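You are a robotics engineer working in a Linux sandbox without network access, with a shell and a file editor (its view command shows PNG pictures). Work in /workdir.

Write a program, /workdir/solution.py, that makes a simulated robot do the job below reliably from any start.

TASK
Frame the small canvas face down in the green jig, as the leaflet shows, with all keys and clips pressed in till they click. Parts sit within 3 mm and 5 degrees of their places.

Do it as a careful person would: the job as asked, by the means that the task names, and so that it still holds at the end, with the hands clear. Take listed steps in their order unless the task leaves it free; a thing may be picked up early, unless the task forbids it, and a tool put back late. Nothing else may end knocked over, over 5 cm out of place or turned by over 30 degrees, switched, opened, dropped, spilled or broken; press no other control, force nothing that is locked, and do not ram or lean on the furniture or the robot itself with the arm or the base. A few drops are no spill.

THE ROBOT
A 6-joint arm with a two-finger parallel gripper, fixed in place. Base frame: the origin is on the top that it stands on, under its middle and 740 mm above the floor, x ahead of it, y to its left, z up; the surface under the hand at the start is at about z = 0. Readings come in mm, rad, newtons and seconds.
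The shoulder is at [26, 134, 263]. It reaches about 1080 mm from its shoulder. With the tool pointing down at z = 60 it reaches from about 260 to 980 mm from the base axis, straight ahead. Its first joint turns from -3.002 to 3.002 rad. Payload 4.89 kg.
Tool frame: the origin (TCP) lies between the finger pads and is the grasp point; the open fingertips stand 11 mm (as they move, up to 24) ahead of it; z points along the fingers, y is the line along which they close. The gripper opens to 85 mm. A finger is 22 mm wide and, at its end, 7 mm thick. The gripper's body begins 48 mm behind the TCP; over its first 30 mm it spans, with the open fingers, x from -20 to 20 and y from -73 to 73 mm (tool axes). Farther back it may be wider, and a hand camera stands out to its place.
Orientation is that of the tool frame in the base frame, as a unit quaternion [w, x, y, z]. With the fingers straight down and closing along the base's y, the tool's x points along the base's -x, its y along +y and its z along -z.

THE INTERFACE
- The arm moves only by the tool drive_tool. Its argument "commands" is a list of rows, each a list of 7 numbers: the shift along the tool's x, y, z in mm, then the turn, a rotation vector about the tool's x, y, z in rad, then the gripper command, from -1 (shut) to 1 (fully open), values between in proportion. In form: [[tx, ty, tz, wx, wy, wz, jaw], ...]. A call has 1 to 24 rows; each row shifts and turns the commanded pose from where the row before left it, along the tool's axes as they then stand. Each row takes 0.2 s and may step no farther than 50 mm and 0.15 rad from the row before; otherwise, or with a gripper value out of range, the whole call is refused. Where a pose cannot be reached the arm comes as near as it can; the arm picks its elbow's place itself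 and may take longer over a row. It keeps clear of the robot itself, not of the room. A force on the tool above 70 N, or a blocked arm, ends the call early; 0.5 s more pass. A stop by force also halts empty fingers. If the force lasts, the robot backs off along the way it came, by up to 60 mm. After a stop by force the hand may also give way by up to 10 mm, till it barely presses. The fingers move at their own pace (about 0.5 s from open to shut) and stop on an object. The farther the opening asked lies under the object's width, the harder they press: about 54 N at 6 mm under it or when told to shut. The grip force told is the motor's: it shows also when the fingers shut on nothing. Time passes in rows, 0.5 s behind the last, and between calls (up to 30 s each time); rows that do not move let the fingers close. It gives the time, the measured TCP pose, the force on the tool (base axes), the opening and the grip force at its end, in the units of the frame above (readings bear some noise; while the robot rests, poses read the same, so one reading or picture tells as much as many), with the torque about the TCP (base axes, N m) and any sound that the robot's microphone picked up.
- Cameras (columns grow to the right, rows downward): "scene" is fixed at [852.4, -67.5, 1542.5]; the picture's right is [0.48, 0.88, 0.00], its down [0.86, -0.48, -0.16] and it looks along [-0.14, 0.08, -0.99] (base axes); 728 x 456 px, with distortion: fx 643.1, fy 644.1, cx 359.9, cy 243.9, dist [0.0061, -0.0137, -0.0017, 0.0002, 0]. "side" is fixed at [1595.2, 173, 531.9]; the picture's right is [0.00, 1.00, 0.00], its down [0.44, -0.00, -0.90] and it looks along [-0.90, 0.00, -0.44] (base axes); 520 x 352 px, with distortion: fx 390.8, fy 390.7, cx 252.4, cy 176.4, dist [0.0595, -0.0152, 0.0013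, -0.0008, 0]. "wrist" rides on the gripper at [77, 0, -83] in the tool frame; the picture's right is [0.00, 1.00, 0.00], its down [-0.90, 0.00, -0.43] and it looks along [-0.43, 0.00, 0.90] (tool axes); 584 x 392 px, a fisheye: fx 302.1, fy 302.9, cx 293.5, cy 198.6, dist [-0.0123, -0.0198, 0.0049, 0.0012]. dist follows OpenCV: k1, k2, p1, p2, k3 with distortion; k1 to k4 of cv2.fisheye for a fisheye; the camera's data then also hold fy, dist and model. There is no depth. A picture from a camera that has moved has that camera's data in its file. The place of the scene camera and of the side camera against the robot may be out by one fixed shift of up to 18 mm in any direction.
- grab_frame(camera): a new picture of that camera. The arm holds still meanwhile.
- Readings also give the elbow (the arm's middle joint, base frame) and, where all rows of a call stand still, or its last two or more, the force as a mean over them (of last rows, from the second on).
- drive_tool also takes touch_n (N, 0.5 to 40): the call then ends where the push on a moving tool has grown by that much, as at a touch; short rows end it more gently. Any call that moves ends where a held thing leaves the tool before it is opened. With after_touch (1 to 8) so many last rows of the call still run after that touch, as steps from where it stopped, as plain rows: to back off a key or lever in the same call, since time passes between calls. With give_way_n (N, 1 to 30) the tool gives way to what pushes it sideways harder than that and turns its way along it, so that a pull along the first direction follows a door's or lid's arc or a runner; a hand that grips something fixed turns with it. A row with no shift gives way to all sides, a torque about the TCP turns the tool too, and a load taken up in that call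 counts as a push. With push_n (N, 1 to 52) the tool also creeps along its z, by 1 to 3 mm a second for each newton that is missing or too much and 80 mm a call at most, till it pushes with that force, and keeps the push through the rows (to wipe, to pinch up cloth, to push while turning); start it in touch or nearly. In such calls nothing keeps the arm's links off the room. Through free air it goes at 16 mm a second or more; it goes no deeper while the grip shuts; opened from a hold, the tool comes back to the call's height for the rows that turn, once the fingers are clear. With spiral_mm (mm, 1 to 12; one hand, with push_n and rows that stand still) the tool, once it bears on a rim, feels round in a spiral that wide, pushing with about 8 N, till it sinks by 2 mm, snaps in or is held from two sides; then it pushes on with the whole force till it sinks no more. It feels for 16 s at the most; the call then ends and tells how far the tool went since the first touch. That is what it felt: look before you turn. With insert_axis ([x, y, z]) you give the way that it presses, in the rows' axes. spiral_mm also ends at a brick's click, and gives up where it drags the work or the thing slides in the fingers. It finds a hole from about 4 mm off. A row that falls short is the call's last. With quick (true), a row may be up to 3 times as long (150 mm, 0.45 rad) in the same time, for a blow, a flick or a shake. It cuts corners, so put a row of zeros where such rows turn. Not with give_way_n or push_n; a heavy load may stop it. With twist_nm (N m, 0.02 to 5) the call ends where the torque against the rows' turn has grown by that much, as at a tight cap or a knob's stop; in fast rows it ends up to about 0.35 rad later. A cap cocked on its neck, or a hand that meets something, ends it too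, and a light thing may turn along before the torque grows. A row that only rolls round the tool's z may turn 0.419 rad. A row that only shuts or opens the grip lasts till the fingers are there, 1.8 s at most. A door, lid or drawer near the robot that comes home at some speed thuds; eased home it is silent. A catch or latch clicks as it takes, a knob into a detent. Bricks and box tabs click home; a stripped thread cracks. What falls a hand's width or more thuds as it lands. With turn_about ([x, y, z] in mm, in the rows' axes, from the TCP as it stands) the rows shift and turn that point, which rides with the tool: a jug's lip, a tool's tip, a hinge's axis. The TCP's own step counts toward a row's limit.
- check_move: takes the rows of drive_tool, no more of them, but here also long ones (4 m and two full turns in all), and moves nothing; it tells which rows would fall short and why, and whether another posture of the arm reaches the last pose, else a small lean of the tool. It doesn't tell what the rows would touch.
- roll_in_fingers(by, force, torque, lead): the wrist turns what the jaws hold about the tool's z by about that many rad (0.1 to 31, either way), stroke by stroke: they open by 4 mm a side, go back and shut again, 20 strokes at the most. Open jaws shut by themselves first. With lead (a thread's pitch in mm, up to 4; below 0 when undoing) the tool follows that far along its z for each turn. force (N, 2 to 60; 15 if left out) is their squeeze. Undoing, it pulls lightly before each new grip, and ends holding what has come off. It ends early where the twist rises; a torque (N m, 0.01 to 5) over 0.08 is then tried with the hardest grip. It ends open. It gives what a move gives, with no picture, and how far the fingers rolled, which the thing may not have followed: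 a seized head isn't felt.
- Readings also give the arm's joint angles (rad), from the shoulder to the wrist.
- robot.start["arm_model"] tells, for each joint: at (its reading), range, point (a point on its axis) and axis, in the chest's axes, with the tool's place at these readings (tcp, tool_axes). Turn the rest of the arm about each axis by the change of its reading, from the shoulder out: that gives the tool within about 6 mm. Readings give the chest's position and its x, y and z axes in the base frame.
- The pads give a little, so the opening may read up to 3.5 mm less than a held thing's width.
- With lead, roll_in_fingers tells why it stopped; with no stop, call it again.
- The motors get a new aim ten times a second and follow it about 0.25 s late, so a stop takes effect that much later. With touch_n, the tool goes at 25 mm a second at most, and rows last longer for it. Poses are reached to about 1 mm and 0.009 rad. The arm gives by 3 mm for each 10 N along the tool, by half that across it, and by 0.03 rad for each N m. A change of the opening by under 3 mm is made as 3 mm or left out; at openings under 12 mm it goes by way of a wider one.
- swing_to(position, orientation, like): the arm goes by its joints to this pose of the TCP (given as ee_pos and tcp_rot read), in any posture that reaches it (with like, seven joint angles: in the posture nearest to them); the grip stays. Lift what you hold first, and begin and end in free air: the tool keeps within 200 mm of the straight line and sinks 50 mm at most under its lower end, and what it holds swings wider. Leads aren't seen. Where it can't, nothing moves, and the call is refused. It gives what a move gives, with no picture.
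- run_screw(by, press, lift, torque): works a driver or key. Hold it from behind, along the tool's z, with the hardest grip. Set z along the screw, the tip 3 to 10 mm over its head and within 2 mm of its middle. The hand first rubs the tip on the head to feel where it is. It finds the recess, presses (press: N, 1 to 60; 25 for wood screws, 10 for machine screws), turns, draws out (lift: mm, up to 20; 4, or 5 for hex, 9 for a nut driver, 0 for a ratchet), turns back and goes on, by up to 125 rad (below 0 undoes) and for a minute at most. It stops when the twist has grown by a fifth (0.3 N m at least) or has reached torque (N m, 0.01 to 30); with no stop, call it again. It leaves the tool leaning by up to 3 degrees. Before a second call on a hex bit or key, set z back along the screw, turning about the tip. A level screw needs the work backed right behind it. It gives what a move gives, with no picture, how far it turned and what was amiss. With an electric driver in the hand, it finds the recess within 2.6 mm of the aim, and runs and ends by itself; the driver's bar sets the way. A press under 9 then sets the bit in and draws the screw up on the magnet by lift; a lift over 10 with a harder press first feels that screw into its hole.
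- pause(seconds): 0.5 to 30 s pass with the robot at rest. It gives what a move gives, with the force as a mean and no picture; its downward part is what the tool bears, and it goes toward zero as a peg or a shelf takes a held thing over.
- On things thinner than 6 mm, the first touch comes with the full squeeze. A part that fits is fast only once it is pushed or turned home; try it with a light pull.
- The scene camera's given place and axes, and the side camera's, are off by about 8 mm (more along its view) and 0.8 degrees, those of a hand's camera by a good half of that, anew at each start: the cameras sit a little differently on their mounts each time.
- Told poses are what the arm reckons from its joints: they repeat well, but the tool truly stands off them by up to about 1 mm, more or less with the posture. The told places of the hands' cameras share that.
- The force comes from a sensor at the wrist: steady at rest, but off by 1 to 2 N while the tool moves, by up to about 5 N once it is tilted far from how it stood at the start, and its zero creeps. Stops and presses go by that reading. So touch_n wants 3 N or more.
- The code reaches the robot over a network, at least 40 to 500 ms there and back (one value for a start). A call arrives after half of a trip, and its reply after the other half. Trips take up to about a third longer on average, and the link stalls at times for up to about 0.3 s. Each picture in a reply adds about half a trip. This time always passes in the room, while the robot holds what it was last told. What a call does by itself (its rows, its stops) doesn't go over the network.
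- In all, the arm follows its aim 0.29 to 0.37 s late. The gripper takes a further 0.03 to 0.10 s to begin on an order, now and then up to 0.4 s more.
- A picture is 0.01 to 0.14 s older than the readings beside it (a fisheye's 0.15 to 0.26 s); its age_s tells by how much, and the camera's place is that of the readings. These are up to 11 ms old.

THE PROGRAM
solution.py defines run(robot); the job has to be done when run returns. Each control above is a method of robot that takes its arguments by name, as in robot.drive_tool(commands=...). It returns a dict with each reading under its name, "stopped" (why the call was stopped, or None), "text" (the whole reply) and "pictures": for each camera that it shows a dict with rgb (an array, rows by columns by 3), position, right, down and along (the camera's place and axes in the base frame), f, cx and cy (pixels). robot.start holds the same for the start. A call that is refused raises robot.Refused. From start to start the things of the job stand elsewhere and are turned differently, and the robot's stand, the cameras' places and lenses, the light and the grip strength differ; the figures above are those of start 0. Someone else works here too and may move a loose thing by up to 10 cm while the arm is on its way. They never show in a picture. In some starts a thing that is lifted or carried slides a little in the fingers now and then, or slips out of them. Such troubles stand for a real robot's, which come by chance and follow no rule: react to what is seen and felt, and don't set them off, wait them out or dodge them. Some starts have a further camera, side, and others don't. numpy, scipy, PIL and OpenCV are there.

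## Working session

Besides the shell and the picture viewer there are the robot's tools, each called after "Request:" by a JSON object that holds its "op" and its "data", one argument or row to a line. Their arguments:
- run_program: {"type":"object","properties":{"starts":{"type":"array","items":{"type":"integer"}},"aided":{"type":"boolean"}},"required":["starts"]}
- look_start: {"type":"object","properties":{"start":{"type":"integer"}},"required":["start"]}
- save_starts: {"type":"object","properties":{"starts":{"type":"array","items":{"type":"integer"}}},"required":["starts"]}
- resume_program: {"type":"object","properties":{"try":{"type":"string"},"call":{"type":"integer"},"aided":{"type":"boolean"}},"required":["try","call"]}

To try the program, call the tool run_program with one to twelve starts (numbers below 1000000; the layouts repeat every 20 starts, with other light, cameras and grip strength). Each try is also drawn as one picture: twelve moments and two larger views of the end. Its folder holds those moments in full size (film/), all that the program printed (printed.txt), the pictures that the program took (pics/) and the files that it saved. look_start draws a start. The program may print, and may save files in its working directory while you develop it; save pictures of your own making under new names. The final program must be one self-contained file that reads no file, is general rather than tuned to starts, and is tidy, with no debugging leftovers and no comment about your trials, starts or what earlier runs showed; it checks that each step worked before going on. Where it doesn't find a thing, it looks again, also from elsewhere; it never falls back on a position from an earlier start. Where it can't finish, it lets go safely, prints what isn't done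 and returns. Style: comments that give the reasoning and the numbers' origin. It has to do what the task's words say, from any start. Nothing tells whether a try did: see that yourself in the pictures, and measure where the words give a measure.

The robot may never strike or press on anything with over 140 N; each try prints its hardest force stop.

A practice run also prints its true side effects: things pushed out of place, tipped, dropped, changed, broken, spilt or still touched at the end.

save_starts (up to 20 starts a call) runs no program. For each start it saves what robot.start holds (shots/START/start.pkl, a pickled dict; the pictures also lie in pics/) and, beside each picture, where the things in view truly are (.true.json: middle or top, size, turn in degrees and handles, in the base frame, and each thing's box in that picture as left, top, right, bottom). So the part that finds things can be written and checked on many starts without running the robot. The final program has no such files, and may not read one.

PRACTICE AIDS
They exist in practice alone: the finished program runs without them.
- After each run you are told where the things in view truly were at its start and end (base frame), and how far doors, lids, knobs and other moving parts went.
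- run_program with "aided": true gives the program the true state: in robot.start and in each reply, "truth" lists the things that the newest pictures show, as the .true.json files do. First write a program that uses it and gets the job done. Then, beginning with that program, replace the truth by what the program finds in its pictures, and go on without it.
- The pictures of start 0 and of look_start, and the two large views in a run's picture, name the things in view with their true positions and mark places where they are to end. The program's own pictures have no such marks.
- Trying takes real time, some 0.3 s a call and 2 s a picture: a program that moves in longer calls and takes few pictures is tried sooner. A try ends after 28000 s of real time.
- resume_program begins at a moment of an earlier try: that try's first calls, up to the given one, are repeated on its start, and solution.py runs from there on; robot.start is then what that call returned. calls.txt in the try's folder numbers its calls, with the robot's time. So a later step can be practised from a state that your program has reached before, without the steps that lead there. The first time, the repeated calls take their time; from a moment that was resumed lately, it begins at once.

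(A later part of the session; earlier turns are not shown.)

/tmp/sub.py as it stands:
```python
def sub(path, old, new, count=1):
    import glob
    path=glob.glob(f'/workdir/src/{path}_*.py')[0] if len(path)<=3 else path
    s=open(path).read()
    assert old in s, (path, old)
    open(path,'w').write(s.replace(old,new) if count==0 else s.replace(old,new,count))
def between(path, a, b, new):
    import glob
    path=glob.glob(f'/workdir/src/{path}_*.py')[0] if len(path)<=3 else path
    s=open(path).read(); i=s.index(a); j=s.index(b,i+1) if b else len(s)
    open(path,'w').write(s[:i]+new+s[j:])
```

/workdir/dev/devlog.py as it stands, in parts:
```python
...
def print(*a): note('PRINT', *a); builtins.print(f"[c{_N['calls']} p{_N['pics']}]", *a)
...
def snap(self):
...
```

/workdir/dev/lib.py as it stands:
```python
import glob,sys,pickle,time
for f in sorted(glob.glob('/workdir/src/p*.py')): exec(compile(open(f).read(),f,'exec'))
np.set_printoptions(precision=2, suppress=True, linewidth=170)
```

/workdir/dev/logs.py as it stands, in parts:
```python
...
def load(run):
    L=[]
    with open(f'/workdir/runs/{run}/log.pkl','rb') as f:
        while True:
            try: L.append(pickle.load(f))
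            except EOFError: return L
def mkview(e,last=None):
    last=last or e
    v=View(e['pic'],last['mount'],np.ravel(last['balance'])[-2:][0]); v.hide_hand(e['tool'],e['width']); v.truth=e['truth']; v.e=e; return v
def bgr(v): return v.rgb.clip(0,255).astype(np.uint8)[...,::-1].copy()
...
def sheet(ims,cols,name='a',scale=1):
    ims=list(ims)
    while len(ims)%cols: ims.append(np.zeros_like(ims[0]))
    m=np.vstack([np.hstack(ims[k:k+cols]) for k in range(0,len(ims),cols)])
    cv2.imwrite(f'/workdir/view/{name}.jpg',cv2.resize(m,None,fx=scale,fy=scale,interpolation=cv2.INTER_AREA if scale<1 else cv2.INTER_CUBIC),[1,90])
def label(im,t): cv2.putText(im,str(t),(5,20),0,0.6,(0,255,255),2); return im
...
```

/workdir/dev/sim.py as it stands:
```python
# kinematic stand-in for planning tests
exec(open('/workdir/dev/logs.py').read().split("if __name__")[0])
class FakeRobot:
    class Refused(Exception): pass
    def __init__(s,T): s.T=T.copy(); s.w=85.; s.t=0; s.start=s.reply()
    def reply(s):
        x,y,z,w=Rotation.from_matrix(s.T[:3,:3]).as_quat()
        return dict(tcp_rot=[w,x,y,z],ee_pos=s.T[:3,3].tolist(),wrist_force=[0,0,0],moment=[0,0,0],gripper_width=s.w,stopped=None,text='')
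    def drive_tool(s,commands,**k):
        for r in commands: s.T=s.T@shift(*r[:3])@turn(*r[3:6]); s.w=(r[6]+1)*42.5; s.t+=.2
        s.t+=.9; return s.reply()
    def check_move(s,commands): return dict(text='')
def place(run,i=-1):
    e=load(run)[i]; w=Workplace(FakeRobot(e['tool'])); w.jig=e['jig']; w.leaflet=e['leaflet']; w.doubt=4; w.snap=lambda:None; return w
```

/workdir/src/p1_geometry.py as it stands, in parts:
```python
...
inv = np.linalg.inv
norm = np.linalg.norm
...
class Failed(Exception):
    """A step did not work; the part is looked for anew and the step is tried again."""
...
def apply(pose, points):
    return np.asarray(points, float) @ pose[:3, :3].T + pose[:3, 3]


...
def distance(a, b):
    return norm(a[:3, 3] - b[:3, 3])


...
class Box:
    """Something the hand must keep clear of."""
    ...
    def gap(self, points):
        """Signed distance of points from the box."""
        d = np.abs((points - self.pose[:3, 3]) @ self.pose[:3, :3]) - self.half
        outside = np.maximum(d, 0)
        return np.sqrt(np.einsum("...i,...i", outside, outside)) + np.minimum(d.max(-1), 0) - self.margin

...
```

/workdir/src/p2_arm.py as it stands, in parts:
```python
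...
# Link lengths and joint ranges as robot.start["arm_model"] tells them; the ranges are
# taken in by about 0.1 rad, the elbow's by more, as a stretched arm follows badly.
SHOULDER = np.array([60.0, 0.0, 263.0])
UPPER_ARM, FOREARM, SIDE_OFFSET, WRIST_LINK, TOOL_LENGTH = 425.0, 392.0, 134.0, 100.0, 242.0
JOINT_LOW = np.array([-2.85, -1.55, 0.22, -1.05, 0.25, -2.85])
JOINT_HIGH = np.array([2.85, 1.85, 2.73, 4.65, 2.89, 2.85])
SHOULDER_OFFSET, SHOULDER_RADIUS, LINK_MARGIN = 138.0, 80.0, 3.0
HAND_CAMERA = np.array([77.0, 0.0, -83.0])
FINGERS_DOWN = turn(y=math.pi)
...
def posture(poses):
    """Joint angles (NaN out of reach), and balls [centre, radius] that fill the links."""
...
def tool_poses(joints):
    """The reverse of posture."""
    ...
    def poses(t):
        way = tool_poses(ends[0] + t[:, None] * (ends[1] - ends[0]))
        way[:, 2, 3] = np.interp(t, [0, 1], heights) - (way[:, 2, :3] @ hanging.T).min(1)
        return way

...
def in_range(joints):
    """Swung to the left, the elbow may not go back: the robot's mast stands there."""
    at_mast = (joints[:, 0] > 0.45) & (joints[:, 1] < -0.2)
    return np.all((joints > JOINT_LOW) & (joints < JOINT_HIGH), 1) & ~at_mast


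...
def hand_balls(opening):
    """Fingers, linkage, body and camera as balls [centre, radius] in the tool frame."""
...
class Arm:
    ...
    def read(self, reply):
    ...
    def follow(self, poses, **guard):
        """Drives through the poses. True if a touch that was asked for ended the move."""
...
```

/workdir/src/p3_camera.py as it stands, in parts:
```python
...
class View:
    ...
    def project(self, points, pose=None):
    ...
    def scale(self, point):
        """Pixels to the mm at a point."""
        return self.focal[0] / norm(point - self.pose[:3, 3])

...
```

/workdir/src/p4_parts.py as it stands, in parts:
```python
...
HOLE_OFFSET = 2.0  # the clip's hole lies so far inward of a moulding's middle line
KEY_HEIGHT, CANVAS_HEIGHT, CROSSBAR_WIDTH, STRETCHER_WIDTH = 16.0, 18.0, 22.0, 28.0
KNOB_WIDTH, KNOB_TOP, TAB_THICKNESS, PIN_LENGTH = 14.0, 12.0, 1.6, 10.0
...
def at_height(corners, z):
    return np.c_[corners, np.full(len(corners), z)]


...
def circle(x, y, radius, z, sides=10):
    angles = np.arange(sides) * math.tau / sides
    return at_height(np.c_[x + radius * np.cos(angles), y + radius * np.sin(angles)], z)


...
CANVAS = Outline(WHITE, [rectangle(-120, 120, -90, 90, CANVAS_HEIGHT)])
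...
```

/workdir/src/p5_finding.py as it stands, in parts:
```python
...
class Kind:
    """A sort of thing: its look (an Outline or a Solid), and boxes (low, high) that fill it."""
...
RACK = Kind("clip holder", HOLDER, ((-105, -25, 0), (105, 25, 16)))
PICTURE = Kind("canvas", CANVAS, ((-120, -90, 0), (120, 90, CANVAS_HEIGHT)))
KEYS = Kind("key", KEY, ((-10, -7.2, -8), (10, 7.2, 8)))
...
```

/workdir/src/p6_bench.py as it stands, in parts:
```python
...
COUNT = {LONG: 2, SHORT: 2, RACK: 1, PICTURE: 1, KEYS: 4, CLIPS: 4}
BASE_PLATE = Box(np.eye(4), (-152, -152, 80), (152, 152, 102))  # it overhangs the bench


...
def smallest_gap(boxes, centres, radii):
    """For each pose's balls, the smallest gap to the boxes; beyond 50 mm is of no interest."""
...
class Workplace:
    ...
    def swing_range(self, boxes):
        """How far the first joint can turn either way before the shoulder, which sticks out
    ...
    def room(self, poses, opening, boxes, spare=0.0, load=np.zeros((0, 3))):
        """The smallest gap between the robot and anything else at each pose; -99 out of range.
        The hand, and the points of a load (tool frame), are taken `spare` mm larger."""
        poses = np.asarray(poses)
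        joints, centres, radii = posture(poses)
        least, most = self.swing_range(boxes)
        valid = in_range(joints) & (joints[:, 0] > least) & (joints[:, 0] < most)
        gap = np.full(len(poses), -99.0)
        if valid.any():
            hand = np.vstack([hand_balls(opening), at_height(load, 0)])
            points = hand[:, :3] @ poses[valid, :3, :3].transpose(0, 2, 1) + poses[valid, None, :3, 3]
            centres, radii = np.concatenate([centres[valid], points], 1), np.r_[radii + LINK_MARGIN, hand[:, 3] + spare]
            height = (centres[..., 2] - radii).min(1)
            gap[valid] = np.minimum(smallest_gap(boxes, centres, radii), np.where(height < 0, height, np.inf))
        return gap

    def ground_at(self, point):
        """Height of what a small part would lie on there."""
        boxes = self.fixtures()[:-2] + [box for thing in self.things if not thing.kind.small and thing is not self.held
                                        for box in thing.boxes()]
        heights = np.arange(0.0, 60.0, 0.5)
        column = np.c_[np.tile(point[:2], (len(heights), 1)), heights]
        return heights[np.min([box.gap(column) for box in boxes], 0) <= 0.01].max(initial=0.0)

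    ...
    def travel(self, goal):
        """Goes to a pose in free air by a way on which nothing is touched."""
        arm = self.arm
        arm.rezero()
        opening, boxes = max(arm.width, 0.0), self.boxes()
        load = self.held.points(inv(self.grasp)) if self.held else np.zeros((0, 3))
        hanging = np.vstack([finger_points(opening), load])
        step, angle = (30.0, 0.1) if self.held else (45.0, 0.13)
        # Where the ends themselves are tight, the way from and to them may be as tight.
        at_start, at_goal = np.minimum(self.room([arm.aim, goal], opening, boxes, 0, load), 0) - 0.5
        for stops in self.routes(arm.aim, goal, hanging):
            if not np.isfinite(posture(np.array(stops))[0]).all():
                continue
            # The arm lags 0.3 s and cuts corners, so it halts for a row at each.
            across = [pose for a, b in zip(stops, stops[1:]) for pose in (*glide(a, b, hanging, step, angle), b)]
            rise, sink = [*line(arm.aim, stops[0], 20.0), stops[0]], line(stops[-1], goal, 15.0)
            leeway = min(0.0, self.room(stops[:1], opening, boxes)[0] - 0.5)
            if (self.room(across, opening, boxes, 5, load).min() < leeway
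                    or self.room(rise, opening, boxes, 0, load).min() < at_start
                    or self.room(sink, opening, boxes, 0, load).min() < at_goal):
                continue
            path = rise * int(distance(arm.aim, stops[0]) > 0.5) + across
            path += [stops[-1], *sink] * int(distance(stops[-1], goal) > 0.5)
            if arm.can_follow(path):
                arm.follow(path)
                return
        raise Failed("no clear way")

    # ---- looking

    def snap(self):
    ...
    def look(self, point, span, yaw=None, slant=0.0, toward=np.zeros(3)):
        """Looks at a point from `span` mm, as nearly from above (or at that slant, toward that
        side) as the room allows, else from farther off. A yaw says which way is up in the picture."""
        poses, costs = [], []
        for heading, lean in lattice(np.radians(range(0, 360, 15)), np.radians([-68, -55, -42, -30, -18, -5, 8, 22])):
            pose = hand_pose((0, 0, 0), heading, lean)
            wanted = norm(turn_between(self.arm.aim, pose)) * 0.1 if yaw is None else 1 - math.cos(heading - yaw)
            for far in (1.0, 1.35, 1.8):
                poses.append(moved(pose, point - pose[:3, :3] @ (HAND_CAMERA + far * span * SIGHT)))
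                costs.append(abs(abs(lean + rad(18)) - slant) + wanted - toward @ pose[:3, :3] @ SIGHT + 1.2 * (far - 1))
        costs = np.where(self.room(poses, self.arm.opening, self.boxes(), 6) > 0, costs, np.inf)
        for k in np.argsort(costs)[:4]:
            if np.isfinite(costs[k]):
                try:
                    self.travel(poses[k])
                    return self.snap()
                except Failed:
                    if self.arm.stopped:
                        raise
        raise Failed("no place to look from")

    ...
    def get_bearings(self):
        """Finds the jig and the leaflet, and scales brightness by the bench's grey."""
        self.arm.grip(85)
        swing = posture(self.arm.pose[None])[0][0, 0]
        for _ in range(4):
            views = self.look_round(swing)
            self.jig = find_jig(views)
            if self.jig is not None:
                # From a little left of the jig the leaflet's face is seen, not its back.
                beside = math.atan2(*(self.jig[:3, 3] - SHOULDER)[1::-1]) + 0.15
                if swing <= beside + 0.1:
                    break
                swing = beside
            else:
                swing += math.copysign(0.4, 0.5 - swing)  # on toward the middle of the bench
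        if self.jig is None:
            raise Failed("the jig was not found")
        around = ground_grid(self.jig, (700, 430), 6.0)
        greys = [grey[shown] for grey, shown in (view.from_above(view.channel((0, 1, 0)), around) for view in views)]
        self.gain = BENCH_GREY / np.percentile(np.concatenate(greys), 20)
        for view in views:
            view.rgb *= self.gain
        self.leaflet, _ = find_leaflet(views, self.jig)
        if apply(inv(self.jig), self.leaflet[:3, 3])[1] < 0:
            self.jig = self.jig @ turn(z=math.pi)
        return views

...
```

```bash
cd /workdir; export OMP_NUM_THREADS=1 OPENBLAS_NUM_THREADS=1; cat > /tmp/d3.py <<'E'
exec(open('/workdir/dev/lib.py').read())
good,bad=pickle.load(open('/tmp/self.pkl','rb'))
def feats(Q):
    T=tool_poses(Q); j,c,r=posture(T); hb=hand_balls(85)
    H=hb[:,:3]@T[:,:3,:3].transpose(0,2,1)+T[:,None,:3,3]
    P=np.concatenate([c[:,-13:],H],1); R=np.r_[r[-13:],hb[:,3]]
    d=P-SHOULDER; col=(np.hypot(norm(d[...,:2],axis=-1),np.maximum(d[...,2],0))-R)
    plate=BASE_PLATE.gap(P)-R
    up=(norm(P[:,:,None]-c[:,None,2:17],axis=-1)-R[:,None]).min(2)
    fo=(norm(P[:,13:,None]-c[:,None,20:30],axis=-1)-R[13:,None]).min(2)
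    return np.c_[col.min(1),plate.min(1),up.min(1),fo.min(1)],T
fb,Tb=feats(bad); fg,Tg=feats(good[::3]); ok=in_range(bad)
for q,f,T in sorted(zip(bad[ok],fb[ok],Tb[ok]),key=lambda x:x[1][1]): print(q,f.round(),T[:3,3].round())
g=in_range(good[::3]); print(np.percentile(fg[g],[0,.2,1,3],axis=0))
print('mast bad',bad[~ok][:,:3][np.argsort(bad[~ok][:,0])][::4]); G=good[~in_range(good)]; print(G[:,:3].min(0),G[:,:3].max(0))
E
python3 /tmp/d3.py
```

```text
[ 0.69 -0.01  2.6   1.86  1.8  -1.  ] [121. -10. 127. 109.] [105. 139. 112.]
[ 1.07  0.15  2.59  2.12  1.87 -1.82] [127.  -8. 155. 134.] [ 83. 172.  76.]
[-1.16  0.4   2.43  1.95  1.97  1.74] [141.  -5. 205. 122.] [ 168. -144.   62.]
[-1.96  0.29  2.43  1.7   1.54 -2.24] [143.  14. 157. 159.] [ 144. -171.  100.]
[-0.48  0.85  2.68  3.04  2.67 -1.62] [122.  16. 126.  69.] [ 208. -169.   36.]
[-0.65  0.95  2.7   4.17  2.28  2.74] [104.  22. 117.  92.] [ 309. -221.   60.]
[ 1.5  -0.12  2.6   1.8   2.05 -0.62] [ 99.  26. 134.  83.] [ 46. 133. 146.]
[-1.49  0.18  2.46  2.07  1.59  0.23] [213.  38. 183. 155.] [ 206. -210.   81.]
[-2.02 -0.32  2.64  1.83  1.59  1.16] [129.  43. 105. 155.] [ 121. -172.  138.]
[ 0.44 -0.48  2.57  1.65  1.62  1.91] [151.  58.  89. 148.] [128. 167. 184.]
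[-0.33 -0.46  2.59  1.6   1.36 -0.23] [145.  77.  66. 171.] [225. 138. 181.]
[ 0.39 -0.52  2.52  1.54  1.57 -1.65] [143.  82.  84. 155.] [129. 174. 208.]
[ 0.01 -0.48  2.52  1.53  1.55 -1.82] [138.  95.  80. 158.] [182. 140. 204.]
[ 0.33 -0.72  2.57  1.31  1.21  2.23] [177. 104.  92. 179.] [ 53. 230. 229.]
[-1.53 -0.9   2.64  1.74  1.57  0.03] [134. 108.  61. 157.] [ 200. -148.  221.]
[-0.46 -0.82  2.68  1.86  1.57 -0.04] [130. 123.  62. 157.] [269.  46. 201.]
[-1.02 -0.86  2.61  1.7   1.57  2.14] [165. 138.  91. 151.] [253. -55. 220.]
[-0.2  -0.84  2.51  1.38  1.18  0.24] [168. 139.  86. 182.] [207. 200. 263.]
[ 1.58 -0.18  2.45  2.28  1.57 -2.05] [227. 140. 199. 157.] [-78. 322. 185.]
[0.03 0.49 2.56 3.71 2.65 0.85] [188. 153. 167.  64.] [448. -69. 220.]
[ 0.32 -1.04  2.55  1.6   1.6   1.36] [137. 153.  86. 155.] [159. 167. 271.]
[ 0.42 -1.12  2.55  1.51  1.92 -0.65] [110. 155.  87.  97.] [152.  96. 285.]
[-0.45 -0.89  2.52  1.56  1.52 -1.94] [147. 158.  89. 160.] [254.  69. 261.]
[ 0.44  0.02  2.72  2.76  2.58 -1.91] [125. 160. 111.  71.] [330.  49. 201.]
[ 0.06 -1.15  2.5   1.35  1.65  0.04] [100. 163.  79. 151.] [146. 119. 279.]
[-0.53 -0.99  2.52  1.53  1.57 -1.98] [135. 165.  84. 157.] [246.  46. 272.]
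[-1.46 -1.18  2.48  1.31  1.57 -0.14] [115. 174.  80. 156.] [202. -71. 287.]
[ 0.1  -1.01  2.48  1.47  1.57  1.01] [132. 175.  84. 157.] [177. 146. 288.]
[-1.78 -0.87  2.4   1.34  1.5  -1.22] [154. 179.  81. 147.] [ 183. -150.  298.]
[-0.63 -1.    2.48  1.48  1.57 -1.43] [149. 181.  79. 145.] [246.  29. 286.]
[-1.74 -0.97  2.43  1.33  1.35  0.42] [156. 182.  79. 172.] [ 224. -139.  302.]
[-1.61 -1.07  2.45  1.41  1.71 -1.29] [127. 190.  78. 126.] [ 157. -123.  306.]
[ 1.61 -0.16  2.11  0.89  2.02  1.27] [167. 191. 179. 122.] [ 25. 154. 344.]
[-1.53 -1.15  2.43  1.28  1.55 -0.38] [134. 193.  80. 147.] [202. -83. 307.]
[-0.58 -0.44  2.29  0.82  1.17  2.49] [185. 202.  77. 182.] [232. 159. 339.]
[-1.73 -1.04  2.41  1.37  1.57  1.86] [159. 204.  78. 153.] [ 173. -138.  316.]
[-1.12 -1.23  2.5   1.44  1.28  0.75] [163. 204.  81. 176.] [292. -11. 310.]
[-0.93 -0.79  2.27  0.99  1.57  1.64] [155. 214.  73. 157.] [205.  32. 338.]
[-1.87 -0.89  2.24  0.89  1.43 -2.2 ] [162. 236.  71. 167.] [211. -82. 356.]
[-1.92 -0.4   2.25  1.29  0.83 -2.65] [287. 253. 206. 201.] [ 271. -292.  342.]
[-2.02 -0.6   2.11  0.9   1.19  1.5 ] [265. 266. 149. 182.] [ 217. -190.  395.]
[ 1.53 -0.2   2.46  2.98  2.21  0.18] [226. 268. 198. 107.] [ 89. 421. 351.]
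[-0.14 -0.42  2.59  2.93  2.58 -2.29] [176. 284. 157.  70.] [ 360. -114.  408.]
[-1.92 -0.17  1.98  1.28  1.26  1.67] [320. 285. 248. 178.] [ 162. -331.  339.]
[ 1.57 -0.18  2.1   1.46  2.61 -2.56] [337. 293. 289.  73.] [134. 328. 390.]
[[ 96.36  -3.58  67.18  15.42]
 [120.81  26.83  85.5   57.25]
 [143.05  59.08 101.68  74.24]
 [164.76  93.59 133.01  89.2 ]]
mast bad [[ 0.5  -0.72  2.29]
 [ 0.51 -0.64  2.22]
 [ 0.53 -0.56  2.11]
 [ 0.54 -0.94  2.54]
 [ 0.56 -0.46  2.32]
 [ 0.58 -0.46  2.41]
 [ 0.61 -0.41  2.54]
 [ 0.63 -0.38  2.2 ]
 [ 0.65 -0.38  2.09]
 [ 0.69 -0.34  2.48]
 [ 0.73 -0.34  2.19]
 [ 0.87 -0.31  2.2 ]
 [ 0.96 -0.29  2.37]
 [ 1.24 -0.3   2.58]
 [ 1.39 -0.23  2.49]]
[ 0.45 -1.03  1.9 ] [ 1.38 -0.2   2.66]
```

```bash
cd /workdir; export OMP_NUM_THREADS=1 OPENBLAS_NUM_THREADS=1; cp -r src /tmp/src_017; cat > /tmp/e1.py <<'E'
exec(open('/tmp/sub.py').read())
# own body
sub('p2','''JOINT_LOW = np.array([-2.85, -1.55,''','''JOINT_LOW = np.array([-1.85, -1.55,''')
sub('p2','''# taken in by about 0.1 rad, the elbow's by more, as a stretched arm follows badly.''','''# taken in by about 0.1 rad, the elbow's by more, as a stretched arm follows badly, and the
# first joint's ends where the shoulder would meet the robot's mast.''')
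sub('p2','''    at_mast = (joints[:, 0] > 0.45) & (joints[:, 1] < -0.2)
    return np.all((joints > JOINT_LOW) & (joints < JOINT_HIGH), 1) & ~at_mast
''','''    at_mast = (joints[:, 0] > 0.42) & (joints[:, 1] < np.interp(joints[:, 0], [0.9, 1.5], [-0.22, -0.08]))
    return np.all((joints > JOINT_LOW) & (joints < JOINT_HIGH), 1) & ~at_mast


def clear_of_itself(links, centres, radii):
    """check_move wants wrist and hand, given as balls, 95 mm off the upper arm's axis and
    30 mm off the base plate."""
    root, along = links[:, 2, None], (links[:, 16] - links[:, 2])[:, None] / UPPER_ARM
    to = centres - root
    off = norm(to - along * np.sum(to * along, -1, keepdims=True).clip(0, UPPER_ARM), axis=-1)
    return np.all((off - radii > 95) & (BASE_PLATE.gap(centres) - radii > 30), 1)
''')
sub('p6','''BASE_PLATE = Box(np.eye(4), (-152, -152, 80), (152, 152, 102))  # it overhangs the bench
''','')
sub('p2','''HAND_CAMERA =''','''WRIST_BALLS = 13  # the last so many of the links' balls
BASE_PLATE = Box(np.eye(4), (-152, -152, 80), (152, 152, 102))  # it overhangs the bench
HAND_CAMERA =''')
between('p6','''        joints, centres, radii = posture(poses)
        least''','''    def ground_at''','''        joints, links, sizes = posture(poses)
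        least, most = self.swing_range(boxes)
        valid = np.flatnonzero(in_range(joints) & (joints[:, 0] > least) & (joints[:, 0] < most))
        gap = np.full(len(poses), -99.0)
        if len(valid):
            hand = np.vstack([hand_balls(opening), at_height(load, 0)])
            points = hand[:, :3] @ poses[valid, :3, :3].transpose(0, 2, 1) + poses[valid, None, :3, 3]
            centres, radii = np.concatenate([links[valid], points], 1), np.r_[sizes + LINK_MARGIN, hand[:, 3] + spare]
            height = (centres[..., 2] - radii).min(1)
            gap[valid] = np.minimum(smallest_gap(boxes, centres, radii), np.where(height < 0, height, np.inf))
            own = np.flatnonzero(hand[:, 3])
            balls = np.concatenate([links[valid, -WRIST_BALLS:], points[:, own]], 1)
            gap[valid[~clear_of_itself(links[valid], balls, np.r_[sizes[-WRIST_BALLS:], hand[own, 3]])]] = -99.0
        return gap

''')
sub('p6','''        at_start, at_goal = np.minimum(self.room([arm.aim, goal], opening, boxes, 0, load), 0) - 0.5
''','''        at_start, at_goal = np.minimum(self.room([arm.aim, goal], opening, boxes, 0, load), 0) - 0.5
        refusals = 0
''')
sub('p6','''                arm.follow(path)
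                return
''','''                arm.follow(path)
                return
            refusals += 1
            if refusals > 5:
                break
''')
between('p6','''        for k in np.argsort(costs)[:4]:''','''        raise Failed("no place to look from")''','''        for _ in range(4):
            if not np.isfinite(costs.min()):
                break
            pose = poses[costs.argmin()]
            try:
                self.travel(pose)
                return self.snap()
            except Failed:
                if self.arm.stopped:
                    raise
                costs[[distance(pose, other) < 0.4 * span for other in poses]] = np.inf
''')
# canvas: wells and sheer sides
sub('p5','''PICTURE = Kind("canvas", CANVAS, ((-120, -90, 0), (120, 90, CANVAS_HEIGHT)))''',
'''PICTURE = Kind("canvas", CANVAS, ((-120, -90, 0), (120, 90, CLOTH_TOP)),  # cloth, then the five bars
               *[((x0, y0, 0), (x1, y1, CANVAS_HEIGHT)) for x0, x1, y0, y1 in
                 ((-120, -92, -90, 90), (92, 120, -90, 90), (-92, 92, -90, -62), (-92, 92, 62, 90), (-11, 11, -62, 62))])''')
sub('p4','''KEY_HEIGHT, CANVAS_HEIGHT, CROSSBAR_WIDTH, STRETCHER_WIDTH = 16.0, 18.0, 22.0, 28.0''','''KEY_HEIGHT, CANVAS_HEIGHT, CLOTH_TOP, CROSSBAR_WIDTH, STRETCHER_WIDTH = 16.0, 18.0, 1.5, 22.0, 28.0''')
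E
python3 /tmp/e1.py; cat > /tmp/d4.py <<'E'
exec(open('/workdir/dev/logs.py').read().split("if __name__")[0])
L=load('017_start10'); 
for i in (87,88,89,107,108,177):
    e=L[i]; J=inv(e['jig']); print(i,[(apply(J,t['centre']).round(1),t['yaw'],t.get('tilt'),t['size']) for t in e['truth'] or [] if t['name']=='canvas clip' and abs(apply(J,t['centre'])[0])<100 and abs(apply(J,t['centre'])[1])<70])
E
python3 /tmp/d4.py; cat dev/det.py | cut -c1-250
```

```text
87 [(array([ 55.4, -37.6,  37. ]), -99.0, 66, [14.0, 34.0, 22.0])]
88 [(array([ 55.4, -37.6,  37. ]), -99.0, 66, [14.0, 34.0, 22.0])]
89 [(array([ 55.4, -37.6,  37. ]), -99.0, 66, [14.0, 34.0, 22.0])]
107 [(array([ 50.5, -32.7,  38. ]), -93.0, 90, [14.0, 34.0, 22.0])]
108 [(array([ 50.5, -32.7,  38. ]), -93.0, 90, [14.0, 34.0, 22.0])]
177 [(array([ 50.5, -32.7,  38. ]), -93.0, 90, [14.0, 34.0, 22.0])]
exec(open('dev/sim.py').read())
from multiprocessing import Pool
RUN={s:f'01{5+(s>7)}_start{s}' for s in range(20) if s!=11}
NAME={'long frame moulding':LONG,'short frame moulding':SHORT,'small canvas':PICTURE,'dovetail key':KEYS,'canvas clip':CLIPS,'clip holder':RACK}
def one(s):
    L=load(RUN[s]); w=place(RUN[s]); last=L[-1]; out=[]; ims=[]; t0=time.time()
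    T={}
    for e in L:
        for t in e['truth']:
            if t['name'] in NAME and not any(norm(np.subtract(t['centre'],k))<15 for k in T): T[tuple(t['centre'])]=t
    for e in L:
        if not e['by'].startswith('look<run'): continue
        v=mkview(e,last); w.update(v,[LONG,SHORT,RACK,PICTURE,KEYS,CLIPS]); im=bgr(v)
        for th in w.things:
            if th.view is v: dots(im,v,apply(th.pose,th.kind.look.corners if th.kind.small else th.kind.look.points),(255,0,255))
        ims.append(label(im,s))
    sheet(ims,2,f'det{s}')
    used=set(); errs=[]
    for th in w.things:
        c=[k for k,t in T.items() if NAME[t['name']] is th.kind and norm(np.subtract(k[:2],th.point[:2]))<14]
        if c: used.add(c[0]); (th.match<.9) and errs.append(f"{th.kind.name[0]}{th.match:.2f}/{norm(np.subtract(c[0][:2],th.point[:2])):.0f}"+('' if th.kind is not KEYS or th.pose[2,2]>.9 else '!')+('' if th.kind is not CLIPS or abs(th.pose[2,1])>.95
        else: th.kind.small or out.append(f"FALSE {th.kind.name} {th.match:.2f} {apply(inv(w.jig),th.point).round()}")
        if hasattr(th,'colour'): open('/tmp/col.txt','a').write(f"{th.kind.name} {bool(c)} {th.match:.2f} {th.colour[0]} {th.colour[1]} {th.colour[2]}\n")
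    out+=[f"MISS {t['name']} {apply(inv(w.jig),k).round()}" for k,t in T.items() if k not in used]
    return f"{s} ({time.time()-t0:.0f}s) "+' '.join(errs)+' | '+'; '.join(out)
if __name__=='__main__':
    cv2.setNumThreads(1)
    with Pool(2) as p: print('\n'.join(p.map(one,eval(sys.argv[1]) if len(sys.argv)>1 else list(RUN))))
```

```bash
cd /workdir; export OMP_NUM_THREADS=1 OPENBLAS_NUM_THREADS=1; cat > /tmp/d4.py <<'E'
exec(open('/workdir/dev/logs.py').read().split("if __name__")[0])
L=load('017_start10'); ims=[]
for i in (88,89,90,107,108,100,101,102):
    e=L[i]; J=inv(e['jig']); v=mkview(e); c=[np.array(t['centre']) for t in e['truth'] or [] if t['name']=='canvas clip' and abs(apply(J,t['centre'])[0])<100 and abs(apply(J,t['centre'])[1])<70]
    if not c: continue
    im=bgr(v); 
    p=v.project(c[0]); s=v.scale(c[0]); h=int(60*s)
    im=cv2.getRectSubPix(im,(2*h,2*h),tuple(map(float,p))); im=cv2.resize(im,(380,380),interpolation=cv2.INTER_CUBIC)
    cv2.circle(im,(190,190),3,(255,0,0),1); ims.append(label(im,i))
    print(i,[(t['name'],apply(J,t['centre']).round(1),t['tilt']) for t in e['truth'] if t['name']=='small canvas'])
sheet(ims,4)
E
python3 /tmp/d4.py
```

```text
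88 [('small canvas', array([-0.5, -1.6, 27. ]), 0)]
89 [('small canvas', array([-0.5, -1.6, 27. ]), 0)]
90 [('small canvas', array([-0.5, -1.6, 27. ]), 0)]
107 [('small canvas', array([-0.5, -1.6, 27. ]), 0)]
108 [('small canvas', array([-0.5, -1.6, 27. ]), 0)]
100 [('small canvas', array([-0.5, -1.6, 27. ]), 0)]
101 [('small canvas', array([-0.5, -1.6, 27. ]), 0)]
102 [('small canvas', array([-0.5, -1.6, 27. ]), 0)]
```

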